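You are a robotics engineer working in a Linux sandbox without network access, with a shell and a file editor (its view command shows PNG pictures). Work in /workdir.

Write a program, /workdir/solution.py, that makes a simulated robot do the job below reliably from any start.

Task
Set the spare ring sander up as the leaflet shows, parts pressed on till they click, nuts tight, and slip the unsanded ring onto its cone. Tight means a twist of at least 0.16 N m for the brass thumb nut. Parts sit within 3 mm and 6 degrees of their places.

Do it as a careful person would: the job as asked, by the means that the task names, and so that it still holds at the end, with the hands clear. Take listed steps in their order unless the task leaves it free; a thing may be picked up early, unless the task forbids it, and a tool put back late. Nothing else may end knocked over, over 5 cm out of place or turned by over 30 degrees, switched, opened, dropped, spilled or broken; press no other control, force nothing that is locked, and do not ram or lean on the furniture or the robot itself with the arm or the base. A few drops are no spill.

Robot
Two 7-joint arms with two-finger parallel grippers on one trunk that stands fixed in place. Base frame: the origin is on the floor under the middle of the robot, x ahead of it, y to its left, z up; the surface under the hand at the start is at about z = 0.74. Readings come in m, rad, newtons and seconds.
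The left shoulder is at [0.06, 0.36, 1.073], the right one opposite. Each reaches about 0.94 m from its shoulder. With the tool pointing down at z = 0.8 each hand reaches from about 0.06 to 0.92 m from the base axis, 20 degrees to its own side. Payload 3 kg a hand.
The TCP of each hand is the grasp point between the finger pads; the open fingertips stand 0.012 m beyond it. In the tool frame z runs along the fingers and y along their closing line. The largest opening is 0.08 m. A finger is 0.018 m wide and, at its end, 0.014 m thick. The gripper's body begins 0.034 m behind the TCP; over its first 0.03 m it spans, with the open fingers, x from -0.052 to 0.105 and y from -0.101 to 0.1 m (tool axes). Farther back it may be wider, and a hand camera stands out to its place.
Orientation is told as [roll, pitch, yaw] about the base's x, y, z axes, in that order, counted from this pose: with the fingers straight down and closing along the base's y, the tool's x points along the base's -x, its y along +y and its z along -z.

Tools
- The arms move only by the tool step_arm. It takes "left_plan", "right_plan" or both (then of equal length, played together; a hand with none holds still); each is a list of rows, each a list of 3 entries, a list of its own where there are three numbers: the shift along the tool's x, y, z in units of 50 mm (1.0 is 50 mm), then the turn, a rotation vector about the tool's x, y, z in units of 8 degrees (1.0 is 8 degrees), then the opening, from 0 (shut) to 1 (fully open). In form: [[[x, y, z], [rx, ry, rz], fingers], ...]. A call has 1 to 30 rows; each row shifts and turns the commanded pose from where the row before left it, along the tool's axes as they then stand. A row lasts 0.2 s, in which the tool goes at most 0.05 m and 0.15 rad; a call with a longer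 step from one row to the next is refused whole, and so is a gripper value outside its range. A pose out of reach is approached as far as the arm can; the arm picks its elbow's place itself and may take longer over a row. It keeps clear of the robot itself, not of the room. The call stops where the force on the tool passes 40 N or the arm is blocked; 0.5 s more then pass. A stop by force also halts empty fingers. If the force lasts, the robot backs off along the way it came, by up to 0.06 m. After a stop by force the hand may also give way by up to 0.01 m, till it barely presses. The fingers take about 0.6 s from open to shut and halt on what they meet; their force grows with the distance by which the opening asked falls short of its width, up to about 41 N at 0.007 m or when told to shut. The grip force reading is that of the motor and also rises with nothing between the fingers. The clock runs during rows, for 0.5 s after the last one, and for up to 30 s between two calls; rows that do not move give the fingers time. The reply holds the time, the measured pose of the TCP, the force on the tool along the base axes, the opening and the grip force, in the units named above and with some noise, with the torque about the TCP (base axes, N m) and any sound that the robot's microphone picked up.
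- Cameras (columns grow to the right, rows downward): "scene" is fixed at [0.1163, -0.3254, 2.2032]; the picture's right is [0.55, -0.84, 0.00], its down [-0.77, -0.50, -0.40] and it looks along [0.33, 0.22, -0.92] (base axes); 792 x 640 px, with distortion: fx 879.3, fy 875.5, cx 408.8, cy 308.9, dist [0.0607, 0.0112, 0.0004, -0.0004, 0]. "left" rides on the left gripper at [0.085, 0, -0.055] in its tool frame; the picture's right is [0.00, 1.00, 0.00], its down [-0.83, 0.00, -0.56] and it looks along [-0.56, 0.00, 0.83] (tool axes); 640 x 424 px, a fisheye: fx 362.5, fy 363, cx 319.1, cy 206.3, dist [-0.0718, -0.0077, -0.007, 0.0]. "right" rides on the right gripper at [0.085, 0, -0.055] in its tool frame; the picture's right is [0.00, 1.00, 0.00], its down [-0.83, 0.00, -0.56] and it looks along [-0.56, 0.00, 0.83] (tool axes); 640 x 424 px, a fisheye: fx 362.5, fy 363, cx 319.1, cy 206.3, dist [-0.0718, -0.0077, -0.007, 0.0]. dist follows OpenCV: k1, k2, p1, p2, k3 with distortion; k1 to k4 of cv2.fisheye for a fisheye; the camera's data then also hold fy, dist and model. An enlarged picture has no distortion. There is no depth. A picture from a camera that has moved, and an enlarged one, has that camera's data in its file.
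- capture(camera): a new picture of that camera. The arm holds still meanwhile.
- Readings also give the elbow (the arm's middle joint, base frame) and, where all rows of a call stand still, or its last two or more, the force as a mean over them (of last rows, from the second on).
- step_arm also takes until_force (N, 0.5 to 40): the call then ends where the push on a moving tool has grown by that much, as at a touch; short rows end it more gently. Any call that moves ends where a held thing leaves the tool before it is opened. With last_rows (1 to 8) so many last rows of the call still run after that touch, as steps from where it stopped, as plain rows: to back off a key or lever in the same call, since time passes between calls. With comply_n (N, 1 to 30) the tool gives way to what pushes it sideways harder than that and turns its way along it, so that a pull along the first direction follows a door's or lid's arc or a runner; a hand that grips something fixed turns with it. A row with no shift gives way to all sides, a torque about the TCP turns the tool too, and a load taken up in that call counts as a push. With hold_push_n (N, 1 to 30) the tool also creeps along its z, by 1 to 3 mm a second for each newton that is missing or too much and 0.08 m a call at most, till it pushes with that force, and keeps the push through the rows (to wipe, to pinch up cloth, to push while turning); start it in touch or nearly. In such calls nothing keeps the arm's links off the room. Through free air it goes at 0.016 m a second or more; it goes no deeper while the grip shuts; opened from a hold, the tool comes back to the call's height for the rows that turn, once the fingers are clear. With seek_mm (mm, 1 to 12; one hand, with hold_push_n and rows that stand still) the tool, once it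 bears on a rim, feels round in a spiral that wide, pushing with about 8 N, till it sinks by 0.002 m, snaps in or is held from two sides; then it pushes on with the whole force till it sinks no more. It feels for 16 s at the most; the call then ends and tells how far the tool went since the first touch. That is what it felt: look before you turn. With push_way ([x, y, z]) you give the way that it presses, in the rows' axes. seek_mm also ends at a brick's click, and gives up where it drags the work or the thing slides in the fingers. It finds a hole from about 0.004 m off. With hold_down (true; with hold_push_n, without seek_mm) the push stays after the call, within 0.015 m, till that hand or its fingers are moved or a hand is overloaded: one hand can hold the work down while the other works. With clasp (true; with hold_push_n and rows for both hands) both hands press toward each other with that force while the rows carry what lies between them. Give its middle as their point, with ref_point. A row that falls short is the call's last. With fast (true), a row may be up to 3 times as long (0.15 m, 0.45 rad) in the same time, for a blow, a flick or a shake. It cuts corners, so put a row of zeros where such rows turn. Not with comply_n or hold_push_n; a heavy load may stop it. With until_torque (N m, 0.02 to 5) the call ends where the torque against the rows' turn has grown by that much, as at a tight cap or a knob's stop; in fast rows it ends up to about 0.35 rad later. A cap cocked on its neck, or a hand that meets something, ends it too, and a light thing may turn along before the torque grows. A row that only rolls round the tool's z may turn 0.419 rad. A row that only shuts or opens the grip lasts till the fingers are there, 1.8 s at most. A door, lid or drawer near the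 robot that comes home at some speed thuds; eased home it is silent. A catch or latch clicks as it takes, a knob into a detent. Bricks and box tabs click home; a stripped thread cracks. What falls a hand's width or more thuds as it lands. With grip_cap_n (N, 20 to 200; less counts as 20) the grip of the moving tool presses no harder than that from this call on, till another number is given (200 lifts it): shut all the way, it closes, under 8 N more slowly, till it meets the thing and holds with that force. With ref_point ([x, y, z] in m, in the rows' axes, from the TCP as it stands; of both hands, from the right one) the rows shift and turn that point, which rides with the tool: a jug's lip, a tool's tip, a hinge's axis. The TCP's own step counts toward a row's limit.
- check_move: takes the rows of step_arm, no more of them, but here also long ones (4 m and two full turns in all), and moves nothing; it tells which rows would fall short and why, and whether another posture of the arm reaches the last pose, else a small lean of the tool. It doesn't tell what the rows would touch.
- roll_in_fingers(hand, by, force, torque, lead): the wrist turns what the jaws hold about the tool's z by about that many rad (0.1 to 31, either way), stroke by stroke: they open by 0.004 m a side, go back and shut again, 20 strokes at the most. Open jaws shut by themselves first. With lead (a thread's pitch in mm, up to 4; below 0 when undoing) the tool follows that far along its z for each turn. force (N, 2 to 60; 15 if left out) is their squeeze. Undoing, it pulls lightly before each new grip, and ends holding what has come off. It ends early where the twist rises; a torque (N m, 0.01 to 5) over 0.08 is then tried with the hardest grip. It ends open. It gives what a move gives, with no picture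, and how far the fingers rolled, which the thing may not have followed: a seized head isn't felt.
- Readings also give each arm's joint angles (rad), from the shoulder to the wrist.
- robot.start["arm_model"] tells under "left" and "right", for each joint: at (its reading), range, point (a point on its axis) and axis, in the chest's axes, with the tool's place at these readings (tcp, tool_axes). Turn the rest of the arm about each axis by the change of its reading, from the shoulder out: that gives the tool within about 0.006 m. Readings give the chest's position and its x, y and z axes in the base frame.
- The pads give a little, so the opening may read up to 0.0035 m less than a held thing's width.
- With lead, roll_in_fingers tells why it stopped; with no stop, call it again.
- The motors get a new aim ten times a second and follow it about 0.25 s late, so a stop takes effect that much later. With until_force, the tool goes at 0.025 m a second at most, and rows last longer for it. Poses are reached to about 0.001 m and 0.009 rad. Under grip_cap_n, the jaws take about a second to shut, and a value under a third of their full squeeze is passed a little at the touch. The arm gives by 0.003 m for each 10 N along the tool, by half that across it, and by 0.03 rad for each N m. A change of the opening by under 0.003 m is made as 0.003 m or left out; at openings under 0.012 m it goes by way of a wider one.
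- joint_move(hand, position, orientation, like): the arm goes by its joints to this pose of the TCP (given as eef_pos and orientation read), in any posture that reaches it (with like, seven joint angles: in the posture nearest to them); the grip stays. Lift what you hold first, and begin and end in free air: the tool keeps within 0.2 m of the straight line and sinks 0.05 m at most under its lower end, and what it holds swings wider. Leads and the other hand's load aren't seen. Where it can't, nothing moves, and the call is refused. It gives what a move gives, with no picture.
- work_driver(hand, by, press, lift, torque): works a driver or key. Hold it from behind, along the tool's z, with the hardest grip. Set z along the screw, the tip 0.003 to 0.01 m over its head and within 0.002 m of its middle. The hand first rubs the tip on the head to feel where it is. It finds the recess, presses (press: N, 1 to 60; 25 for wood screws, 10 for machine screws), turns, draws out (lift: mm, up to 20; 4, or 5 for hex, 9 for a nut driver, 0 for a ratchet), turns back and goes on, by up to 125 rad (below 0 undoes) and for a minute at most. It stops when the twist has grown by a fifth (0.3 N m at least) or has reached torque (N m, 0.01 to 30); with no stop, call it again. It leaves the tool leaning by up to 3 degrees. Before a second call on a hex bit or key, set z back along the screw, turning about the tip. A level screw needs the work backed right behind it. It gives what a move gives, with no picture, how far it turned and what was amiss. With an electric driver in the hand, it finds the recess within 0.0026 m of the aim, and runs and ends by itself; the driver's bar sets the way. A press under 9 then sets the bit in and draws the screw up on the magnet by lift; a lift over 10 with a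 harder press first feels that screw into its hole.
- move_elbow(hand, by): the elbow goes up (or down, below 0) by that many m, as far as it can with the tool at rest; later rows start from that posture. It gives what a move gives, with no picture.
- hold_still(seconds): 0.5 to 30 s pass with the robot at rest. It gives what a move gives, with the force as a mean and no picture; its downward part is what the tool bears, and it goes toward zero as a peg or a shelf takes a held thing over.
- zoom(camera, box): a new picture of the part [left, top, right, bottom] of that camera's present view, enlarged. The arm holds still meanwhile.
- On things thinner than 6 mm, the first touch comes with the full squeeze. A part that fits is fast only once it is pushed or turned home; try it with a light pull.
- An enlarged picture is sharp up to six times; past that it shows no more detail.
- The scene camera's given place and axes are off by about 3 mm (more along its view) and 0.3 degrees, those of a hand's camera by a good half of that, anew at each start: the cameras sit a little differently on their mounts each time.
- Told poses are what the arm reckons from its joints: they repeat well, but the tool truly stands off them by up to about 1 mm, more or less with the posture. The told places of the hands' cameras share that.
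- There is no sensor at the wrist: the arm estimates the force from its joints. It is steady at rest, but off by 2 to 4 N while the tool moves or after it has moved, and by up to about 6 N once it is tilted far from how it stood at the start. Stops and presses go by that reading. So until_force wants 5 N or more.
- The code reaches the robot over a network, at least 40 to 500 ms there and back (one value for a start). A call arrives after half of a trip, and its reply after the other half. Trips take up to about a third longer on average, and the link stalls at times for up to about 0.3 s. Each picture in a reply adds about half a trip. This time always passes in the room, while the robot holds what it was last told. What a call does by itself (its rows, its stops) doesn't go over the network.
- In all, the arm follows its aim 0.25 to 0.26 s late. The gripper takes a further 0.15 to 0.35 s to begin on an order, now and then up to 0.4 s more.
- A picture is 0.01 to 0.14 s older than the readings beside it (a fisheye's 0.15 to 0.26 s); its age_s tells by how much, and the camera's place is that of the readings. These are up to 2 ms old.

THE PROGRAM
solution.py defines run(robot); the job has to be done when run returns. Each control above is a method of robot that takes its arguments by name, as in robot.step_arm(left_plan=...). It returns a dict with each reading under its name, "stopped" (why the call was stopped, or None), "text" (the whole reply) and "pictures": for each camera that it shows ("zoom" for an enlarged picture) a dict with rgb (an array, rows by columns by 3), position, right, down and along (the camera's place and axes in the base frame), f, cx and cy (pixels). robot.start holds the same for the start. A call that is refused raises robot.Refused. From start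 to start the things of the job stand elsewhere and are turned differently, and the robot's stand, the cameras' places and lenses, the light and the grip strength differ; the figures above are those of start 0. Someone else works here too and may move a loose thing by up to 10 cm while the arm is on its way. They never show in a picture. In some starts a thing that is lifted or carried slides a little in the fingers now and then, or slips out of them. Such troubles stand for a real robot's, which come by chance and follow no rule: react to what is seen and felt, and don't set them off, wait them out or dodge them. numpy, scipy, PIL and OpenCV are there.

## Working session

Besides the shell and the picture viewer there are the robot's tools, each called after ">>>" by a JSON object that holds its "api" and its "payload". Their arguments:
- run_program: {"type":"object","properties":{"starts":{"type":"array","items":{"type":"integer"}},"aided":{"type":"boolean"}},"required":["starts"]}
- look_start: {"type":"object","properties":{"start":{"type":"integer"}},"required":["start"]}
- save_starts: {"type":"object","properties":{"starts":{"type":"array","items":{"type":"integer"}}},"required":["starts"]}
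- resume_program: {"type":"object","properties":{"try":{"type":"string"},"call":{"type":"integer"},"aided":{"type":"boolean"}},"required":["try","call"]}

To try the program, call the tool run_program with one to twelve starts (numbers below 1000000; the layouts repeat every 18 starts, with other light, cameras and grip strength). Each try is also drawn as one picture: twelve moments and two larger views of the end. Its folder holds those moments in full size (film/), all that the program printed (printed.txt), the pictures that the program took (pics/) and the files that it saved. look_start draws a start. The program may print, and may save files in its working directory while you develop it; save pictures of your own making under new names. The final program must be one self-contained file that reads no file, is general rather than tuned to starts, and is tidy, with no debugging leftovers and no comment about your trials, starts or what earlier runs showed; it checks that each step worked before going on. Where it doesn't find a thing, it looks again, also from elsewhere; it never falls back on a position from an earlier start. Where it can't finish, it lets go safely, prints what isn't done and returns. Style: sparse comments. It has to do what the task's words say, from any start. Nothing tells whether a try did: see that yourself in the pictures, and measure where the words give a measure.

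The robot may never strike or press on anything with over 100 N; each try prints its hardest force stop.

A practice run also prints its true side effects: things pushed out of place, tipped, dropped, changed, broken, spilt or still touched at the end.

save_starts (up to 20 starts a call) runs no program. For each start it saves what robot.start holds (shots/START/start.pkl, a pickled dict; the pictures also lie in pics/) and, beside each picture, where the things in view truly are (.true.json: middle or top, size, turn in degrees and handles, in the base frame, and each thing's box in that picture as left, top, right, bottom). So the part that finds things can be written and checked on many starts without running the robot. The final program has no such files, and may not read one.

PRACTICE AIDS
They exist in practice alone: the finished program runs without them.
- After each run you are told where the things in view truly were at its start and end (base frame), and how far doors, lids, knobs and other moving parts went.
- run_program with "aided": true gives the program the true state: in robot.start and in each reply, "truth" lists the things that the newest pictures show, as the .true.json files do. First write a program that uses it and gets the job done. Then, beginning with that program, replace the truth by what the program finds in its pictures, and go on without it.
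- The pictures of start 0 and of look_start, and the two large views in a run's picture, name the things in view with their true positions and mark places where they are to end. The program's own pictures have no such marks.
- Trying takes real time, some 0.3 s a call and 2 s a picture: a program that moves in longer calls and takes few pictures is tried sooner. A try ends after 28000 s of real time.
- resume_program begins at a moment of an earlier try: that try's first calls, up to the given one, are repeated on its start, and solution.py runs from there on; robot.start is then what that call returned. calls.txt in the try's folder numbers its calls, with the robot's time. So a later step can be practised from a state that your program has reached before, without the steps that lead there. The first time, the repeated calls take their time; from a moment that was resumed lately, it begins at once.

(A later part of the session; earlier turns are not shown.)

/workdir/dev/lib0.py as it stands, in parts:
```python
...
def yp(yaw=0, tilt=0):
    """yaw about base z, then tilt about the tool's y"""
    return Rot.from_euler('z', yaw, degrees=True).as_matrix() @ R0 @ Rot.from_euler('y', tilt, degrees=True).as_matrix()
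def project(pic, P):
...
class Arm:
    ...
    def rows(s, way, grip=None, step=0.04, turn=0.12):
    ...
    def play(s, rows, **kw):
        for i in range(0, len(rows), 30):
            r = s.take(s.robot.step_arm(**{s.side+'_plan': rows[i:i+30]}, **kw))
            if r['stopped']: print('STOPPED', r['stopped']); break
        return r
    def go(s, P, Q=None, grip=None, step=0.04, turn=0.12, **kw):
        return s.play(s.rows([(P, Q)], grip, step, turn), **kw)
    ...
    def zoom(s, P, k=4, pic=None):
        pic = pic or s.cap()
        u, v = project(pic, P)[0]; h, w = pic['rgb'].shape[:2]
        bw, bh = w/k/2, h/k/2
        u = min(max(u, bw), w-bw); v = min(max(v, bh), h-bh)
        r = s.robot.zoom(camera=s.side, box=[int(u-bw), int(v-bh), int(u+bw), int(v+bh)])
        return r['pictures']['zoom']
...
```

```bash
cd /workdir; cat > dev/mont.py <<'E'
import sys
from PIL import Image, ImageDraw
def mont(files, out, cols=2, scale=1.0):
    ims=[Image.open(f).convert('RGB') for f in files]
    ims=[i.resize((int(i.width*scale),int(i.height*scale)),Image.LANCZOS) for i in ims]
    w=max(i.width for i in ims)+4; h=max(i.height for i in ims)+4
    W=Image.new('RGB',(w*cols,h*((len(ims)+cols-1)//cols)))
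    d=ImageDraw.Draw(W)
    for k,(im,f) in enumerate(zip(ims,files)):
        W.paste(im,((k%cols)*w,(k//cols)*h)); d.text(((k%cols)*w+3,(k//cols)*h+3),f.split('/')[-1][:-4],fill=(0,255,0))
    W.save(out)
if __name__=='__main__':
    mont(sys.argv[4:],sys.argv[1],int(sys.argv[2]),float(sys.argv[3]))
E
ls runs/003_start0/pics; head -c 1500 runs/003_start0/printed.txt; python3 dev/mont.py pics/m.png 2 1 $(ls runs/003_start0/pics/*.png | grep -v 000_)
```

```text
000_left.json
000_left.png
000_right.json
000_right.png
000_scene.json
000_scene.png
003_left.json
003_left.png
004_zoom.json
004_zoom.png
007_left.json
007_left.png
008_zoom.json
008_zoom.png
<class 'list'> [{'name': 'blue dust pan', 'centre': [0.694, -0.442, 0.758], 'size': [0.14, 0.11, 0.036], 'yaw': -9.0, 'tilt': 0, 'foot_top_z': [0.74, 0.776]}]
time_s: 1.7
left_eef_pos: [0.6279, 0.2527, 1.0814]
left_orientation: [0.0, 0.0, 0.002]
left_ft_force: [0.2, 0.5, -1.2]
left_ft_torque: [-0.04, 0.07, -0.04]
left_opening: 0.0799
left_gripper_force: 0.0
left_joint angles: [0.134, 0.082, 0.054, 1.939, -0.005, 1.121, 0.192]
left_elbow: [0.1671, 0.3411, 1.381]
right_eef_pos: [0.5497, -0.4002, 1.1203]
right_orientation: [0.004, -0.002, 0.0]
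right_ft_force: [0.0, 2.8, -0.2]
right_ft_torque: [-0.38, 0.09, -0.01]
right_opening: 0.0799
right_gripper_force: 0.1
right_joint angles: [-0.003, -0.204, -0.073, 2.169, -0.012, 1.175, -0.072]
right_elbow: [0.0759, -0.366, 1.399]
right joints allow a turn about the tool's z of: [2.094, -3.665]
chest position: [0.0001, 0.0001, 1.0731]
chest axes: [[1.0, 0.0, 0.0], [0.0, 1.0, -0.0001], [0.0, 0.0001, 1.0]]
dict_keys(['stopped', 'text', 'time_s', 'left_eef_pos', 'left_orientation', 'left_ft_force', 'left_ft_torque', 'left_opening', 'left_gripper_force', 'left_joint angles', 'left_elbow', 'right_eef_pos', 'right_orientation', 'right_ft_force', 'right_ft_torque', 'right_opening', 'right_gripper_force', 'right_joint angles', 'right_elbow', "right joints allow a turn about the tool's z of", 'chest position', 'chest axes', 'truth', 'pictures']) dict_keys([]) 3.1668388843536377
time_s: 3.7
left_eef_pos: [0.6995, 0.0497, 1.0509]
left_orientation: [0.
```

View /workdir/pics/m.png

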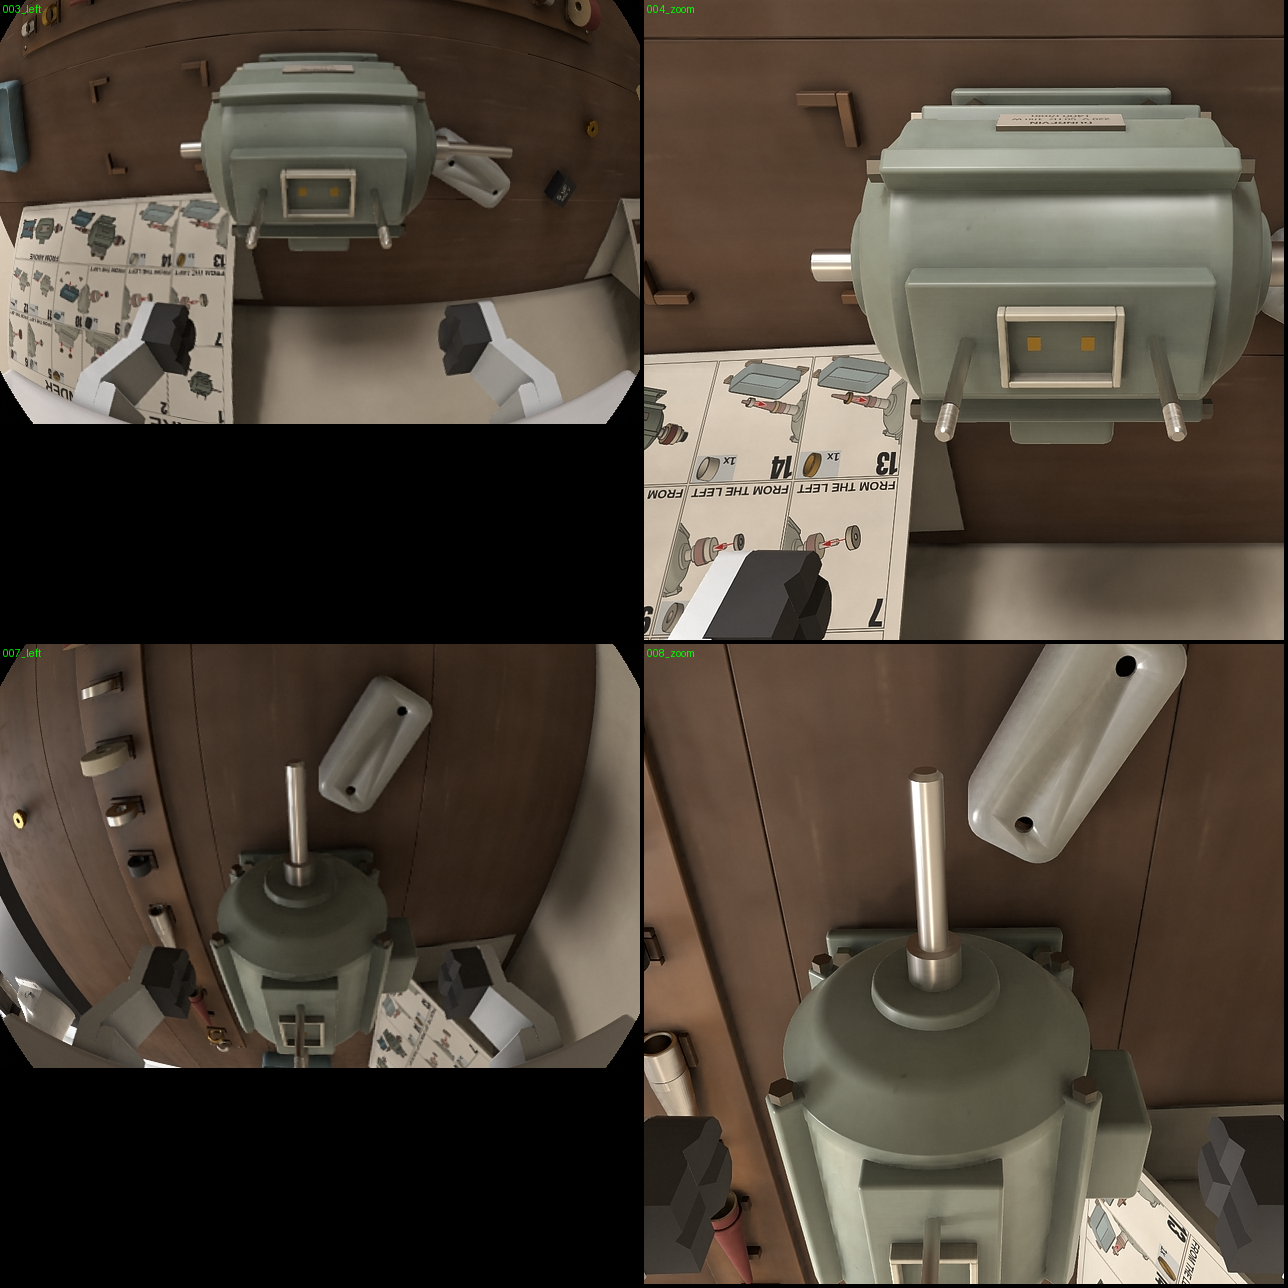

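```bash
cd /workdir; cat >> dev/lib0.py <<'E'
CAM = np.array([0.085, 0, -0.055]); ALONG = np.array([-0.5627, 0, 0.8267])
def look(a, P, yaw, tilt, d, k=3, via=True, cap=True):
    R = yp(yaw, tilt); P = np.array(P, float)
    T = P - R @ (CAM + d*ALONG)
    way = []
    if via:
        h = max(a.p[2], T[2], 1.02)
        way = [([a.p[0], a.p[1], h], None), ([T[0], T[1], h], R)]
    a.play(a.rows(way + [(T, R)], step=0.049, turn=0.148) + [[[0,0,0],[0,0,0],a.grip]]*2)
    print('look', P, 'err', a.p - T)
    if k: return zoomc(a, k)
def zoomc(a, k, u=319, v=206):
    b = 424/k/2
    return a.robot.zoom(camera=a.side, box=[int(u-b), int(v-b), int(u+b), int(v+b)])['pictures']['zoom']
E
cat > dev/e2.py <<'E'
def run(robot):
    L, Rr = Arm(robot,'left'), Arm(robot,'right')
    Rr.go([0.45,-0.45,1.12], yp(0))
    top=[0.732,0.05,0.90]
    look(L, top, 0, 0, 0.2, 2)
    look(L, top, 0, 34, 0.2, 2)
    look(L, top, -90, 0, 0.2, 2)
    look(L, top, 90, 0, 0.2, 2)
    sh=[0.732,0.18,0.82]
    look(L, sh, 0, 0, 0.28, 3)
    look(L, sh, -90, 0, 0.24, 3)
    look(L, sh, -90, -30, 0.22, 3)
    for y,k in ((0.355,3),(0.295,4),(0.23,3),(0.17,4),(0.105,4)):
        look(L,[0.562,y,0.765],-90,-10,0.19,k,via=y>0.3)
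    look(L,[0.562,0.32,0.765],0,0,0.2,2)
    look(L,[0.562,0.20,0.765],0,0,0.2,2,via=False)
    look(L,[0.562,0.105,0.765],0,0,0.2,4,via=False)
    look(L,[0.562,0.295,0.765],90,-10,0.19,4)
    look(L,[0.562,0.105,0.765],90,-10,0.19,4,via=False)
    look(L,[0.562,0.04,0.765],-90,-10,0.19,4)
    look(L,[0.82,0.389,0.753],0,0,0.18,3)
    look(L,[0.723,0.422,0.748],0,-15,0.17,5)
    look(L,[0.794,0.223,0.77],-30,0,0.26,2.5)
    L.go([0.5,0.4,1.1],yp(0))
    sh=[0.732,-0.05,0.82]
    look(Rr, sh, 0, 0, 0.28, 4)
    look(Rr, sh, 90, 0, 0.24, 4)
    look(Rr, [0.732,-0.15,0.74], 0, 10, 0.3, 1.5)
    look(Rr,[0.562,-0.027,0.76],0,34,0.2,1.8)
    look(Rr,[0.562,-0.18,0.76],0,34,0.2,1.8,via=False)
    look(Rr,[0.562,-0.30,0.76],0,34,0.2,3,via=False)
    look(Rr,[0.562,-0.275,0.76],90,-10,0.19,4)
    look(Rr,[0.562,-0.33,0.76],90,-10,0.19,4,via=False)
    look(Rr,[0.562,-0.125,0.76],-90,-10,0.19,4)
    look(Rr,[0.694,-0.442,0.76],0,10,0.3,1.7)
E
cat dev/lib0.py dev/e2.py > solution.py
```

```text
(no output)
```

>>> {"api": "run_program", "payload": {"starts": [0], "aided": true}}

```text
start 0: the program ran to its end; ended at 120 s after 66 calls; force stops 0; side effects: none; picture: runs/004_start0/film.png
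truly, at the start (base frame, m): blue dust pan middle [0.694, -0.442, 0.758], turned -9.0 degrees; unsanded ring middle [0.562, -0.33, 0.759], turned 90.0 degrees; steel flange middle [0.562, 0.17, 0.765], turned -90.0 degrees; emery drum middle [0.562, 0.355, 0.774], turned -90.0 degrees; hard felt wheel middle [0.562, 0.23, 0.772], turned -90.0 degrees; steel flange middle [0.562, 0.295, 0.765], turned -90.0 degrees; capacitor cover middle [0.794, 0.223, 0.761], turned 61.0 degrees; steel taper middle [0.562, -0.027, 0.76], turned -118.0 degrees; sandpaper cone middle [0.562, -0.18, 0.761], turned 90.0 degrees; brass clamp ring middle [0.562, -0.275, 0.762], turned -180.0 degrees; black locking collar middle [0.562, 0.105, 0.761], turned 0.0 degrees; black capacitor middle [0.82, 0.389, 0.753], turned -22.0 degrees; brass thumb nut middle [0.723, 0.422, 0.748], turned 116.0 degrees; brass thumb nut middle [0.367, 0.169, 0.748], turned 14.0 degrees
truly, at the end (base frame, m): blue dust pan middle [0.694, -0.442, 0.758], turned -9.0 degrees; unsanded ring middle [0.562, -0.33, 0.759], turned 90.0 degrees; steel flange middle [0.562, 0.17, 0.765], turned -90.0 degrees; emery drum middle [0.562, 0.355, 0.774], turned -90.0 degrees; hard felt wheel middle [0.562, 0.23, 0.772], turned -90.0 degrees; steel flange middle [0.562, 0.295, 0.765], turned -90.0 degrees; capacitor cover middle [0.794, 0.223, 0.761], turned 61.0 degrees; steel taper middle [0.562, -0.027, 0.76], turned -118.0 degrees; sandpaper cone middle [0.562, -0.18, 0.761], turned 90.0 degrees; brass clamp ring middle [0.562, -0.275, 0.762], turned -180.0 degrees; black locking collar middle [0.562, 0.105, 0.761], turned 0.0 degrees; black capacitor middle [0.82, 0.389, 0.753], turned -22.0 degrees; brass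 thumb nut middle [0.723, 0.422, 0.748], turned 116.0 degrees; brass thumb nut middle [0.367, 0.169, 0.748], turned 14.0 degrees; largest turquoise ring middle [0.612, 0.598, 0.746], turned -66.0 degrees; large plain band middle [0.552, 0.624, 0.745], turned -50.0 degrees
look [0.732 0.05  0.9  ] err [-0.0002 -0.0001  0.0005]
look [0.732 0.05  0.9  ] err [-0.0389  0.0001  0.0128]
look [0.732 0.05  0.9  ] err [-0.0003 -0.0001  0.0003]
look [0.732 0.05  0.9  ] err [0.0004 0.0033 0.0096]
look [0.732 0.18  0.82 ] err [ 0.0727 -0.1527  0.0235]
look [0.732 0.18  0.82 ] err [ 0.0002  0.0001 -0.0002]
look [0.732 0.18  0.82 ] err [-0.0004  0.0001 -0.0001]
look [0.562 0.355 0.765] err [-0.0001 -0.0004 -0.0007]
look [0.562 0.295 0.765] err [-0.0001  0.0004  0.0005]
look [0.562 0.23  0.765] err [-0.0001 -0.0004 -0.0002]
look [0.562 0.17  0.765] err [-0.0003  0.0003 -0.0003]
look [0.562 0.105 0.765] err [ 0.     -0.0003  0.0003]
look [0.562 0.32  0.765] err [ 0.0007  0.0005 -0.0002]
look [0.562 0.2   0.765] err [-0.0001 -0.0009  0.0004]
look [0.562 0.105 0.765] err [0.0002 0.0005 0.0002]
look [0.562 0.295 0.765] err [-0.0002  0.0012 -0.    ]
look [0.562 0.105 0.765] err [ 0.0001 -0.001  -0.0004]
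look [0.562 0.04  0.765] err [ 0.0007 -0.0113  0.1587]
look [0.82  0.389 0.753] err [ 0.0003  0.0003 -0.0004]
look [0.723 0.422 0.748] err [-0.0001 -0.0004 -0.0001]
look [0.794 0.223 0.77 ] err [-0.0007 -0.0006  0.0003]
look [ 0.732 -0.05   0.82 ] err [ 0.0005 -0.0003 -0.0012]
look [ 0.732 -0.05   0.82 ] err [ 0.0004 -0.0004  0.0004]
look [ 0.732 -0.15   0.74 ] err [ 0.0002  0.     -0.0007]
look [ 0.562 -0.027  0.76 ] err [0.0001 0.0011 0.001 ]
look [ 0.562 -0.18   0.76 ] err [ 0.0005 -0.0007  0.    ]
look [ 0.562 -0.3    0.76 ] err [-0.001   0.0001  0.    ]
look [ 0.562 -0.275  0.76 ] err [-0.0004  0.0004  0.0003]
look [ 0.562 -0.33   0.76 ] err [0.0009 0.0002 0.0001]
look [ 0.562 -0.125  0.76 ] err [-0.0002  0.0002  0.0006]
look [ 0.694 -0.442  0.76 ] err [-0.0729  0.317   0.0558]
```

```bash
cd /workdir; F=($(ls runs/004_start0/pics/*zoom.png)); echo ${#F[@]}; python3 dev/mont.py pics/m1.png 3 1 ${F[@]:0:9};  python3 dev/mont.py pics/m2.png 4 0.8 ${F[@]:9:12}; python3 dev/mont.py pics/m3.png 3 1 ${F[@]:21:9}
```

```text
31
```

View /workdir/pics/m1.png

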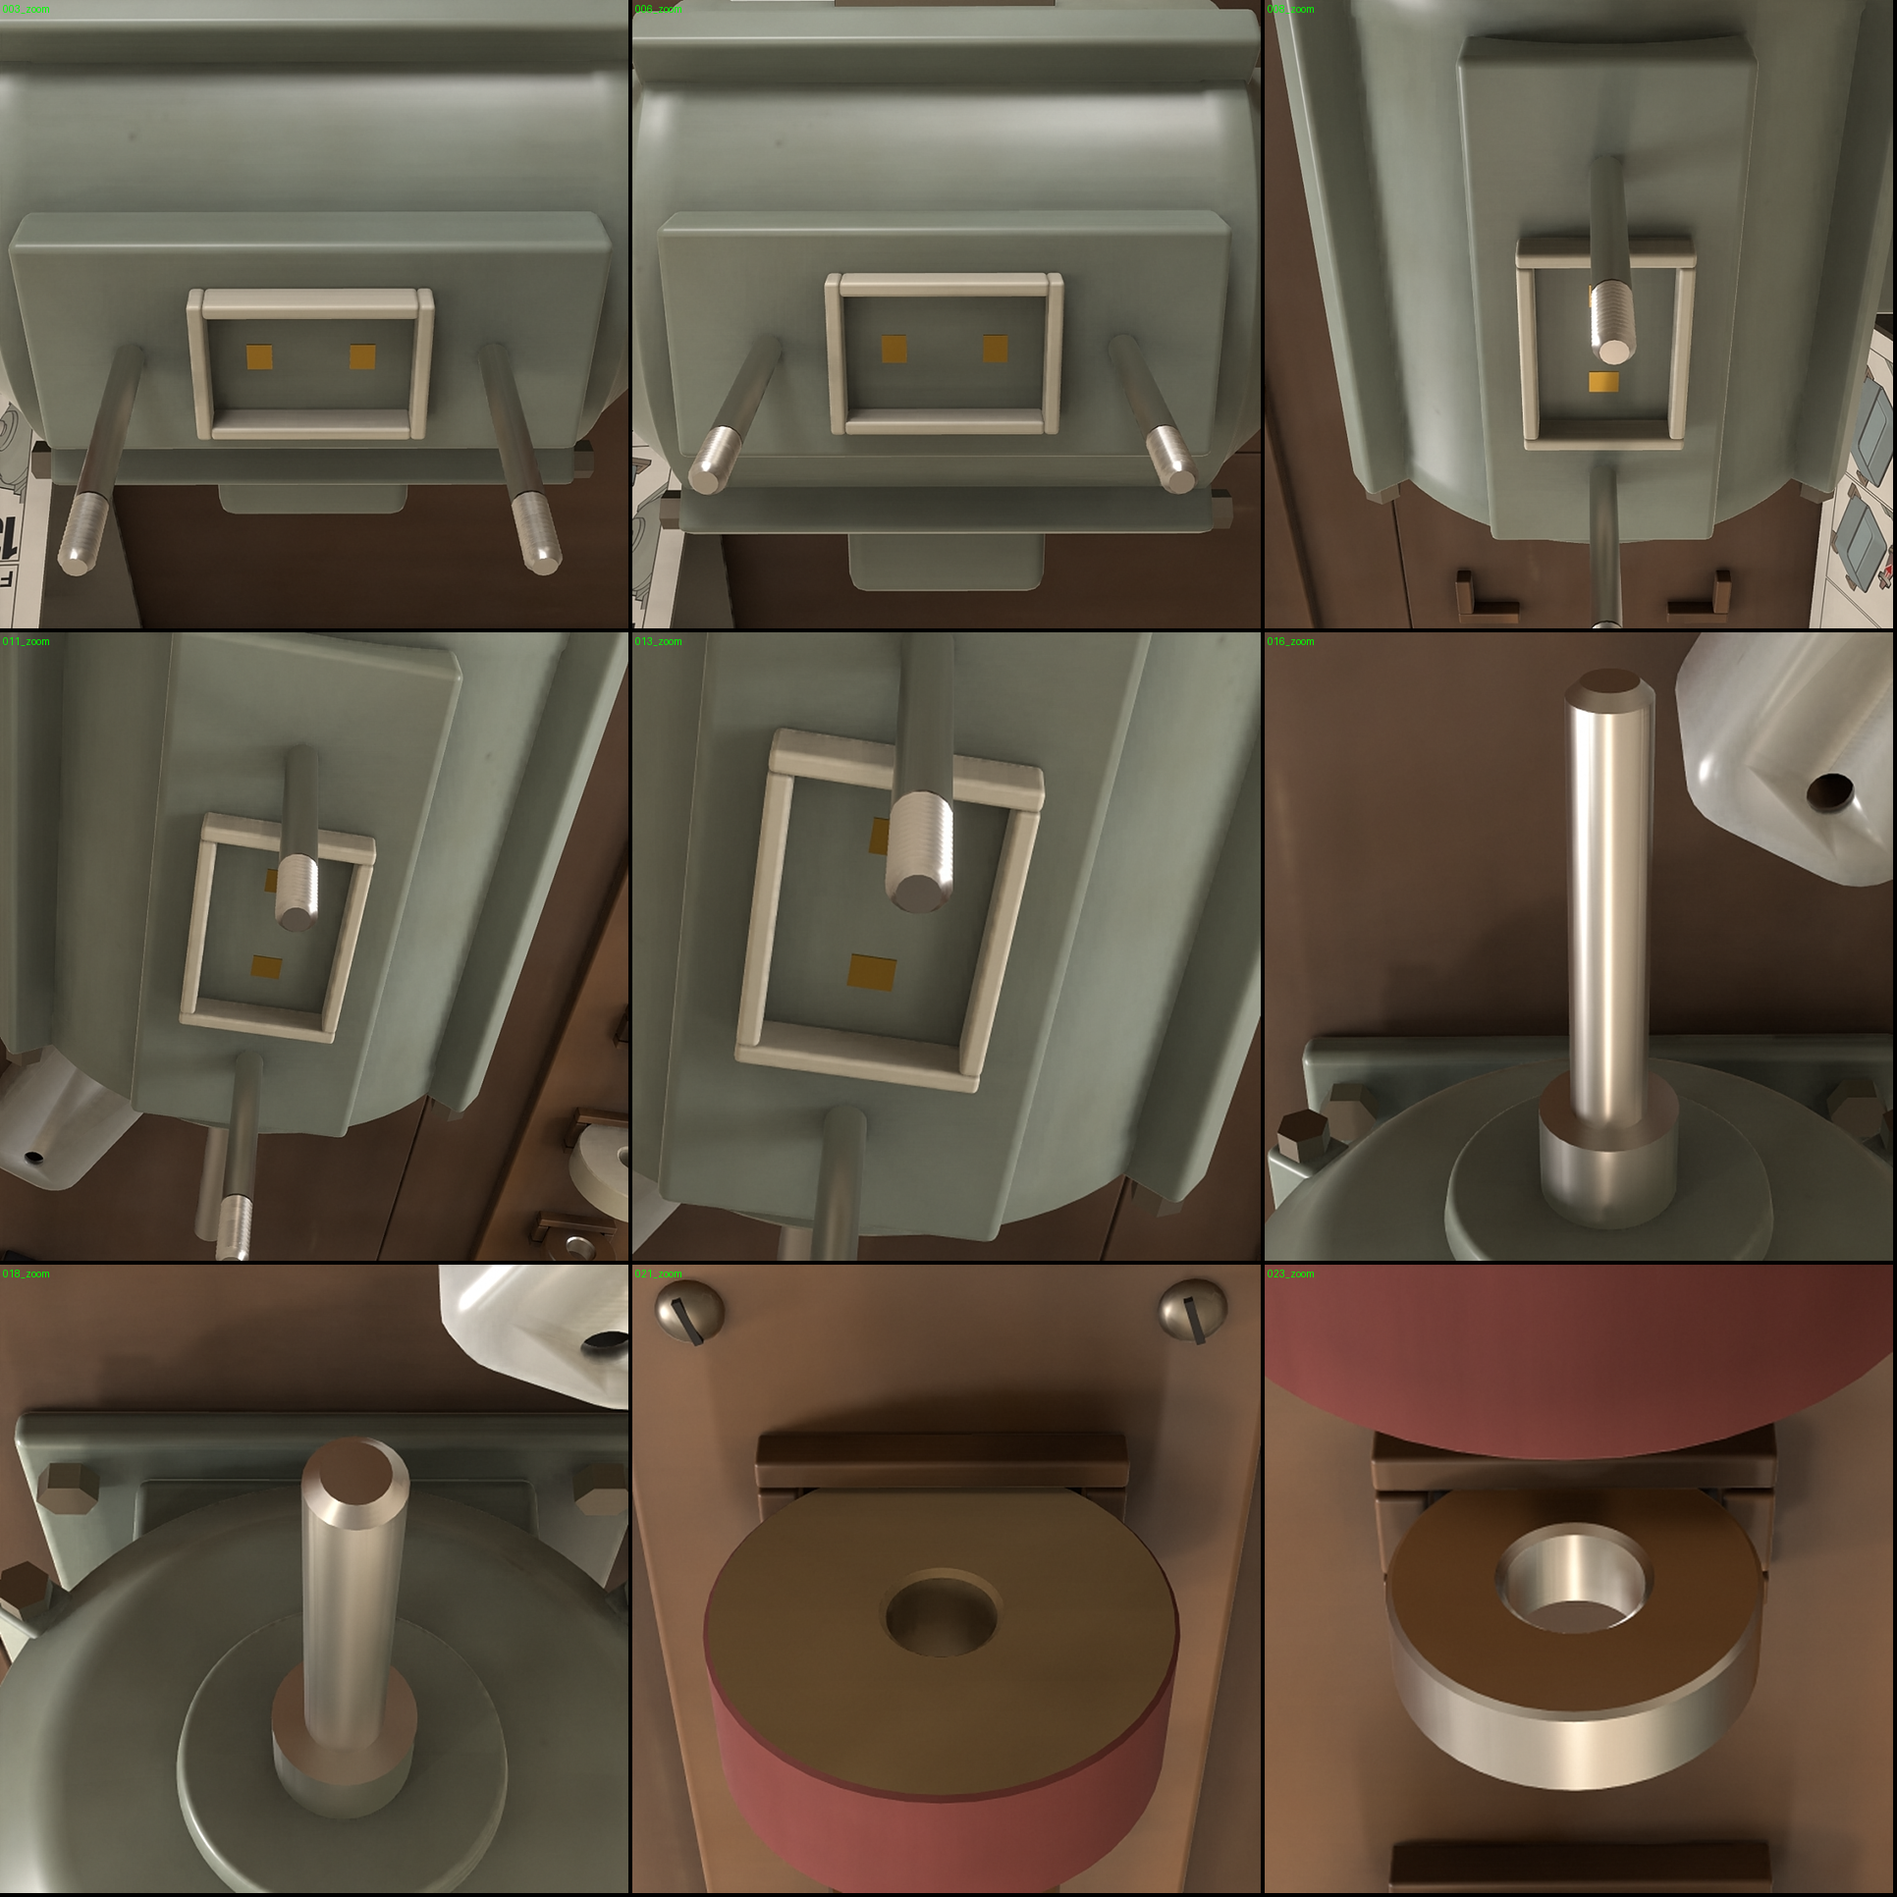

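View /workdir/pics/m2.png

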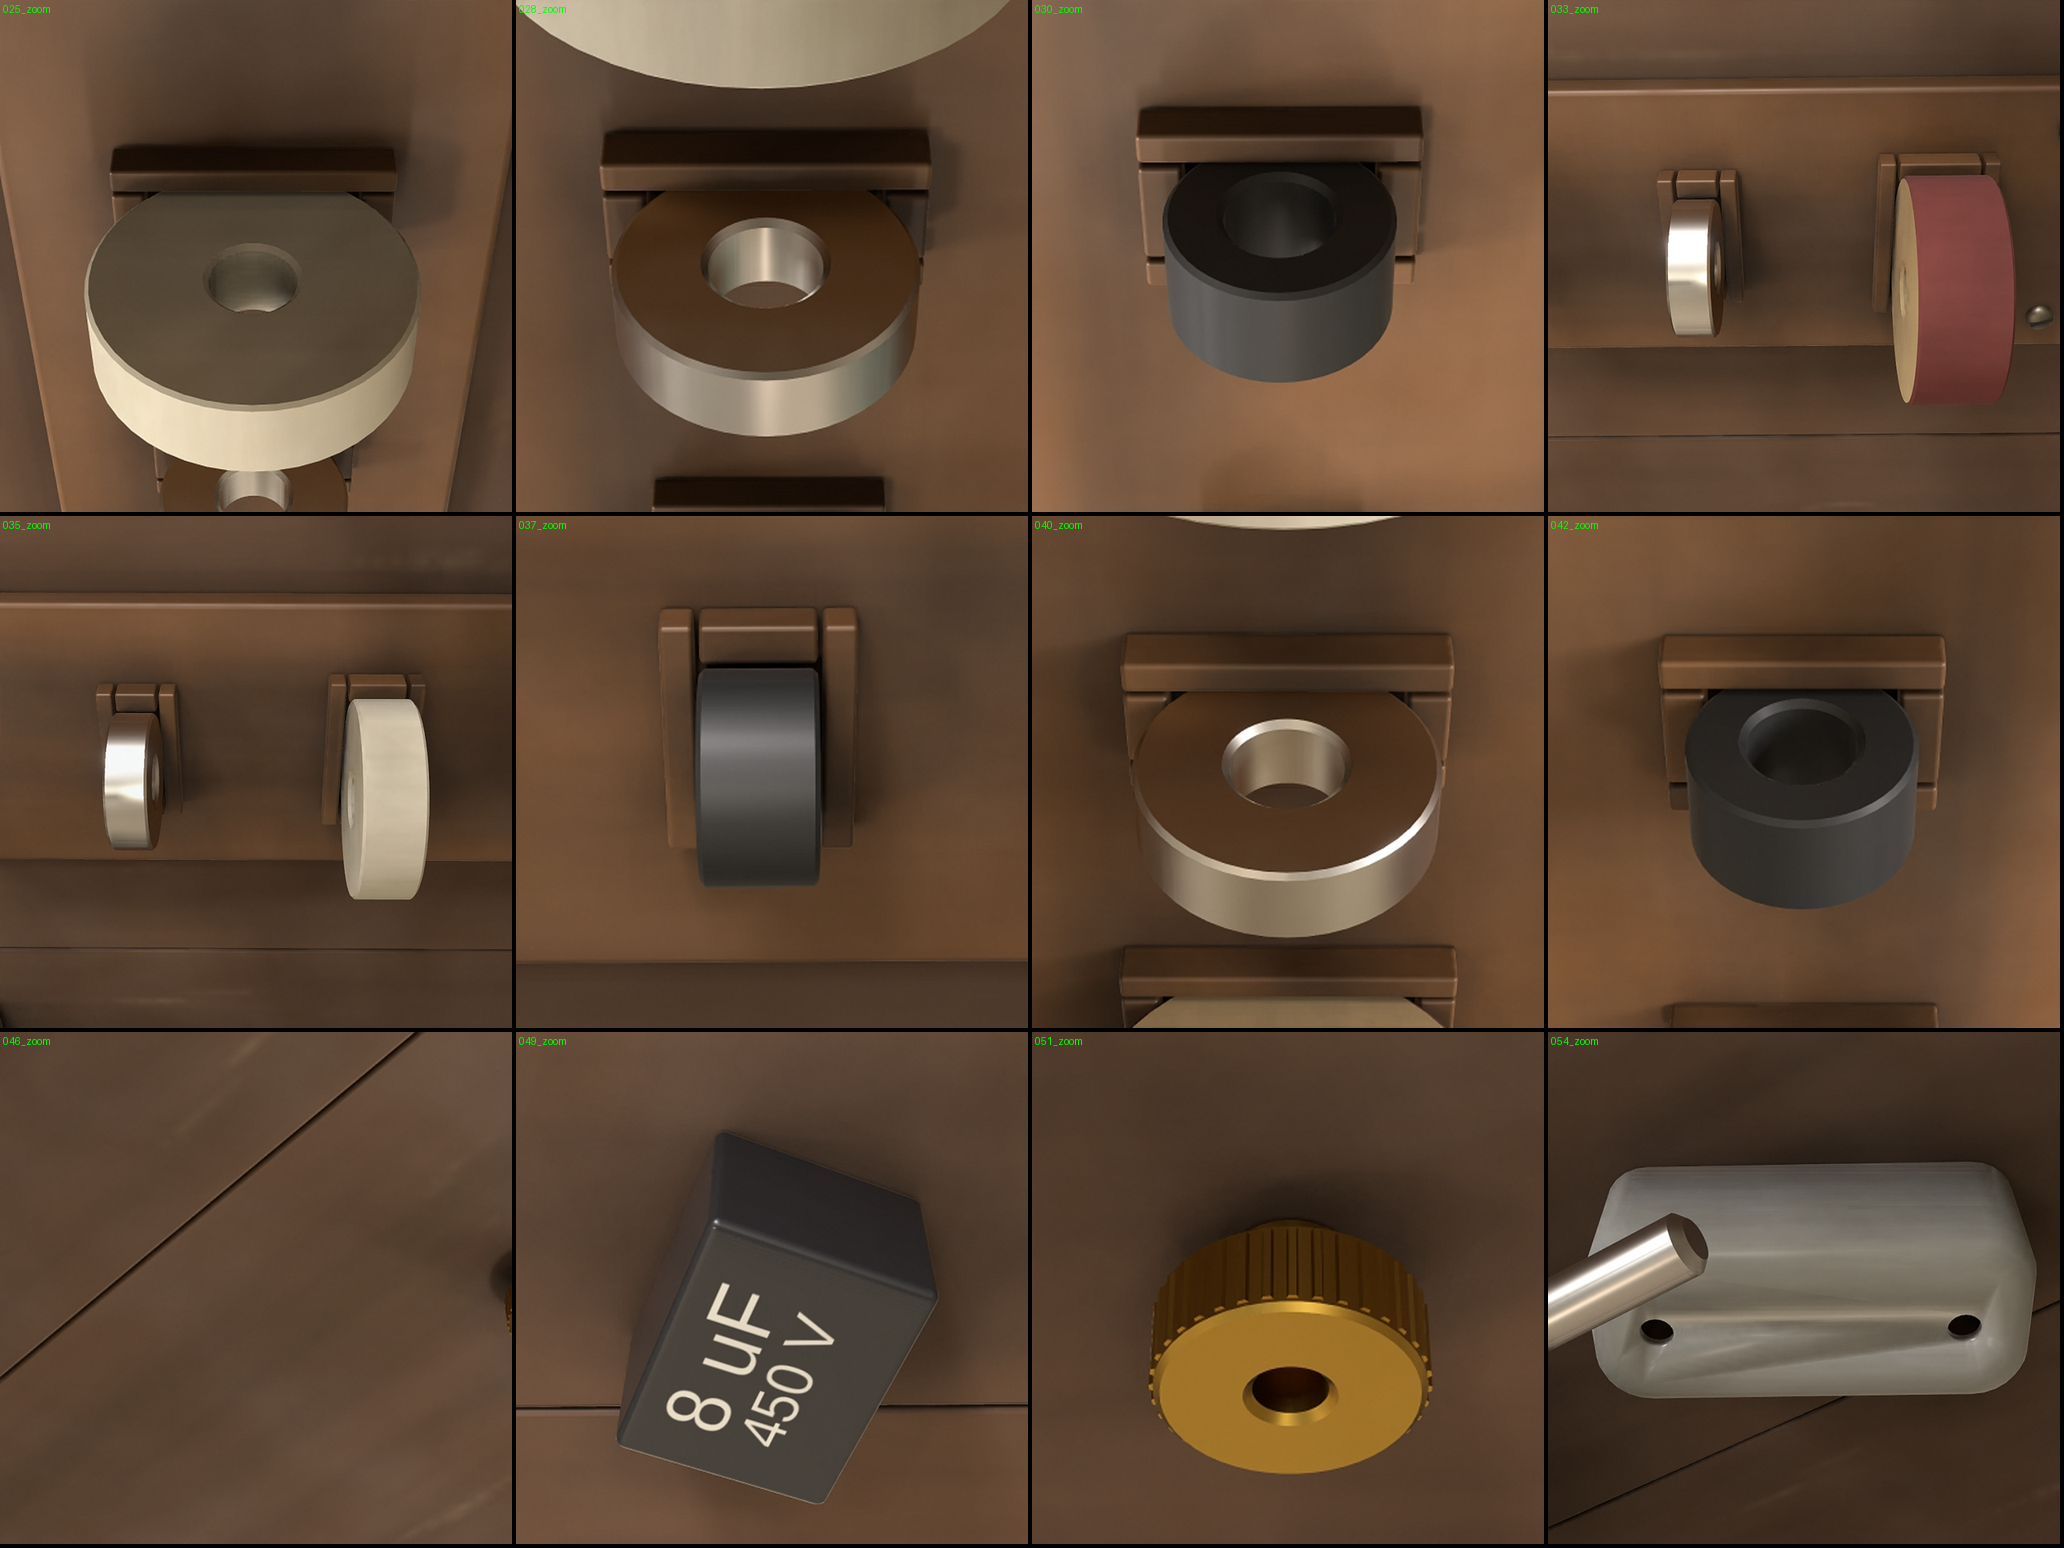

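View /workdir/pics/m3.png

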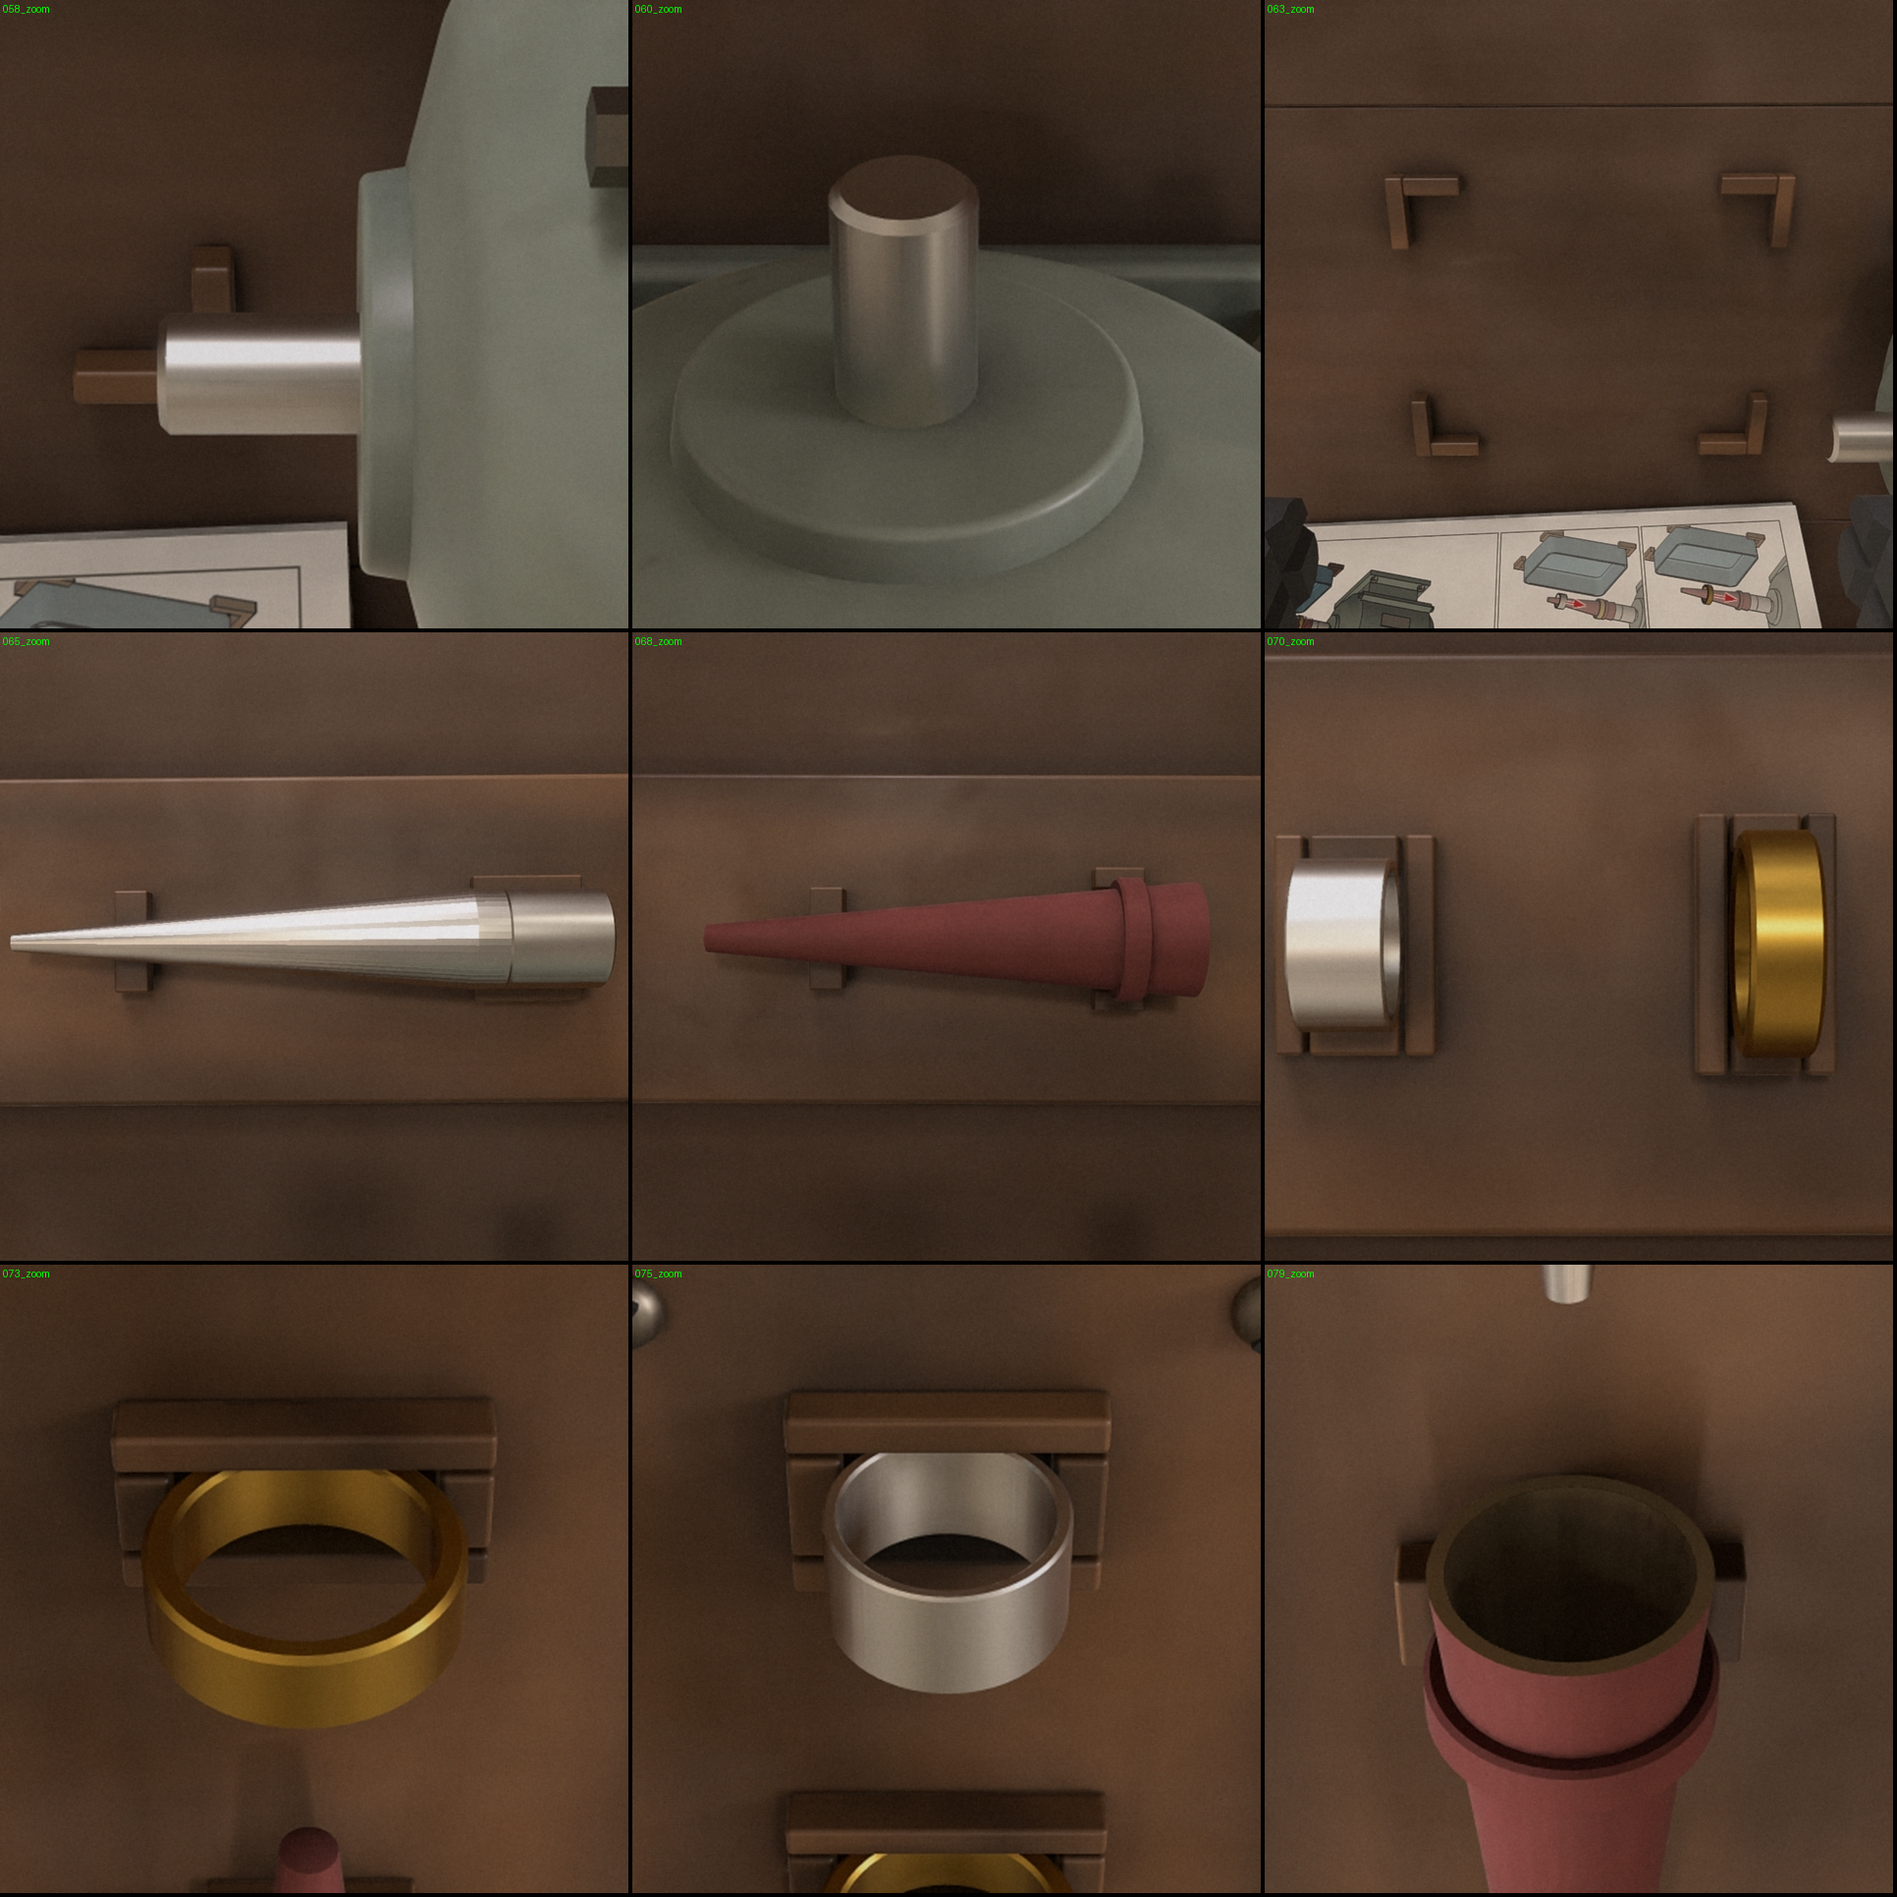

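```bash
cd /workdir
cat > dev/meas.py <<'E'
import json, numpy as np, cv2, sys
sys.path.insert(0,'/workdir/dev')
from lib0 import *
from scipy.optimize import least_squares
def load(path):
    d=json.load(open(path+'.json')); 
    for k in ('position','right','down','along','dist'):
        if k in d: d[k]=np.array(d[k],float)
    d['rgb']=cv2.imread(path+'.png')[:,:,::-1].copy(); return d
def ray(p,uv):
    d=p['along']+p['right']*(uv[0]-p['cx'])/p['f']+p['down']*(uv[1]-p['cy'])/p['f']; return d/np.linalg.norm(d)
def fix(p,c):
    A=np.c_[p['right'],p['down'],p['along']]; B=A@Rot.from_rotvec(c[3:6]).as_matrix()
    q=dict(p); q['position']=p['position']+A@c[:3]; q['right'],q['down'],q['along']=B.T; return q
def plane(p,uv,ax,val):
    d=ray(p,uv); return p['position']+d*(val-p['position'][ax])/d[ax]
E
python3 - <<'E'
import sys; sys.path.insert(0,'/workdir/dev')
from meas import *
P={n:load(f'/workdir/runs/004_start0/pics/{n:03d}_zoom') for n in (3,6,8,11,13,16,18,21,23,25,28,30,40,42,51)}
for n in (3,6,8,11): print({k:v for k,v in P[n].items() if k!='rgb'})
obs={'cR':[(3,264,363),(6,267,355),(8,345,389)],'cL':[(3,369,363),(6,370,355),(11,271,341)],
'sR':[(3,77,577),(6,75,491),(11,301,292),(13,292,266)],'sL':[(3,554,577),(6,559,490),(8,356,358)],
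'tip':[(16,352,49),(18,362,212)]}
known=[((0.562,0.355+0.01,0.7745),21,(959-644,1642-1288)),((0.562,0.300,0.7645),23,(1603-1288,1606-1288)),((0.562,0.290,0.7645),40,((1287-1032)/.8,(763-516)/.8)),((0.723,0.422,0.756),51,((1290-1032)/.8,(1396-1032)/.8))]
names=list(obs)
def res(x):
    c=x[:6]; r=[]
    for i,n in enumerate(names):
        for k,u,v in obs[n]: r+=list(project(fix(P[k],c),x[6+3*i:9+3*i])[0]-(u,v))
    for X,k,uv in known: r+=list((project(fix(P[k],c),np.array(X))[0]-uv)*0.2)
    return np.r_[r,c[:3]/0.002,c[3:]/0.003]
x0=np.r_[np.zeros(6),np.tile([0.73,0.05,0.9],len(names))]
s=least_squares(res,x0,x_scale=0.001); print(s.x[:6]); print(dict(zip(names,s.x[6:].reshape(-1,3)))); print(s.fun)
E
```

```text
{'position': array([0.6197, 0.0498, 1.066 ]), 'right': array([-0.003 ,  1.    , -0.0022]), 'down': array([0.8268, 0.0037, 0.5625]), 'along': array([ 0.5625, -0.0001, -0.8268]), 'f': 1016.7, 'cx': 320.0, 'cy': 320.8, 'age_s': 0.176}
{'position': array([0.663 , 0.0497, 1.0935]), 'right': array([-0.0021,  1.    , -0.0019]), 'down': array([0.9385, 0.0026, 0.3452]), 'along': array([ 0.3452, -0.001 , -0.9385]), 'f': 1016.7, 'cx': 320.0, 'cy': 320.8, 'age_s': 0.186}
{'position': array([0.7323, 0.1622, 1.0664]), 'right': array([ 1.    ,  0.0004, -0.002 ]), 'down': array([ 0.0015, -0.8293,  0.5589]), 'along': array([-0.0014, -0.5589, -0.8293]), 'f': 1016.7, 'cx': 320.0, 'cy': 320.8, 'age_s': 0.171}
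{'position': array([ 0.7472, -0.058 ,  1.0753]), 'right': array([-0.9852, -0.1713, -0.004 ]), 'down': array([-0.1444,  0.8177,  0.5572]), 'along': array([-0.0923,  0.5496, -0.8303]), 'f': 1016.7, 'cx': 320.0, 'cy': 320.8, 'age_s': 0.17}
[ 0.0005 -0.0023  0.0007  0.0047 -0.0014 -0.0005]
{'cR': array([0.7373, 0.039 , 0.9023]), 'cL': array([0.7375, 0.0597, 0.9017]), 'sR': array([0.7376, 0.0129, 0.9569]), 'sL': array([0.7372, 0.086 , 0.9569]), 'tip': array([0.7371, 0.2317, 0.8285])}
[ 0.2647 -0.1555 -0.2282  0.1731 -0.0372  0.051   0.0369 -0.5572 -0.3132  0.4264 -0.1064  0.3298 -0.5317 -1.5084 -0.3506  0.8438  0.3294  1.9294 -0.506
 -0.6778 -0.0766 -1.4677  0.7878  0.8531  0.2567  0.765  -0.6709  0.0176  0.5604 -0.0027 -0.0562 -1.2285 -0.6459 -2.1348  1.7763  0.1231  0.6988  0.3143
  0.2499 -1.1562  0.3423  1.5543 -0.4654 -0.1705]
```

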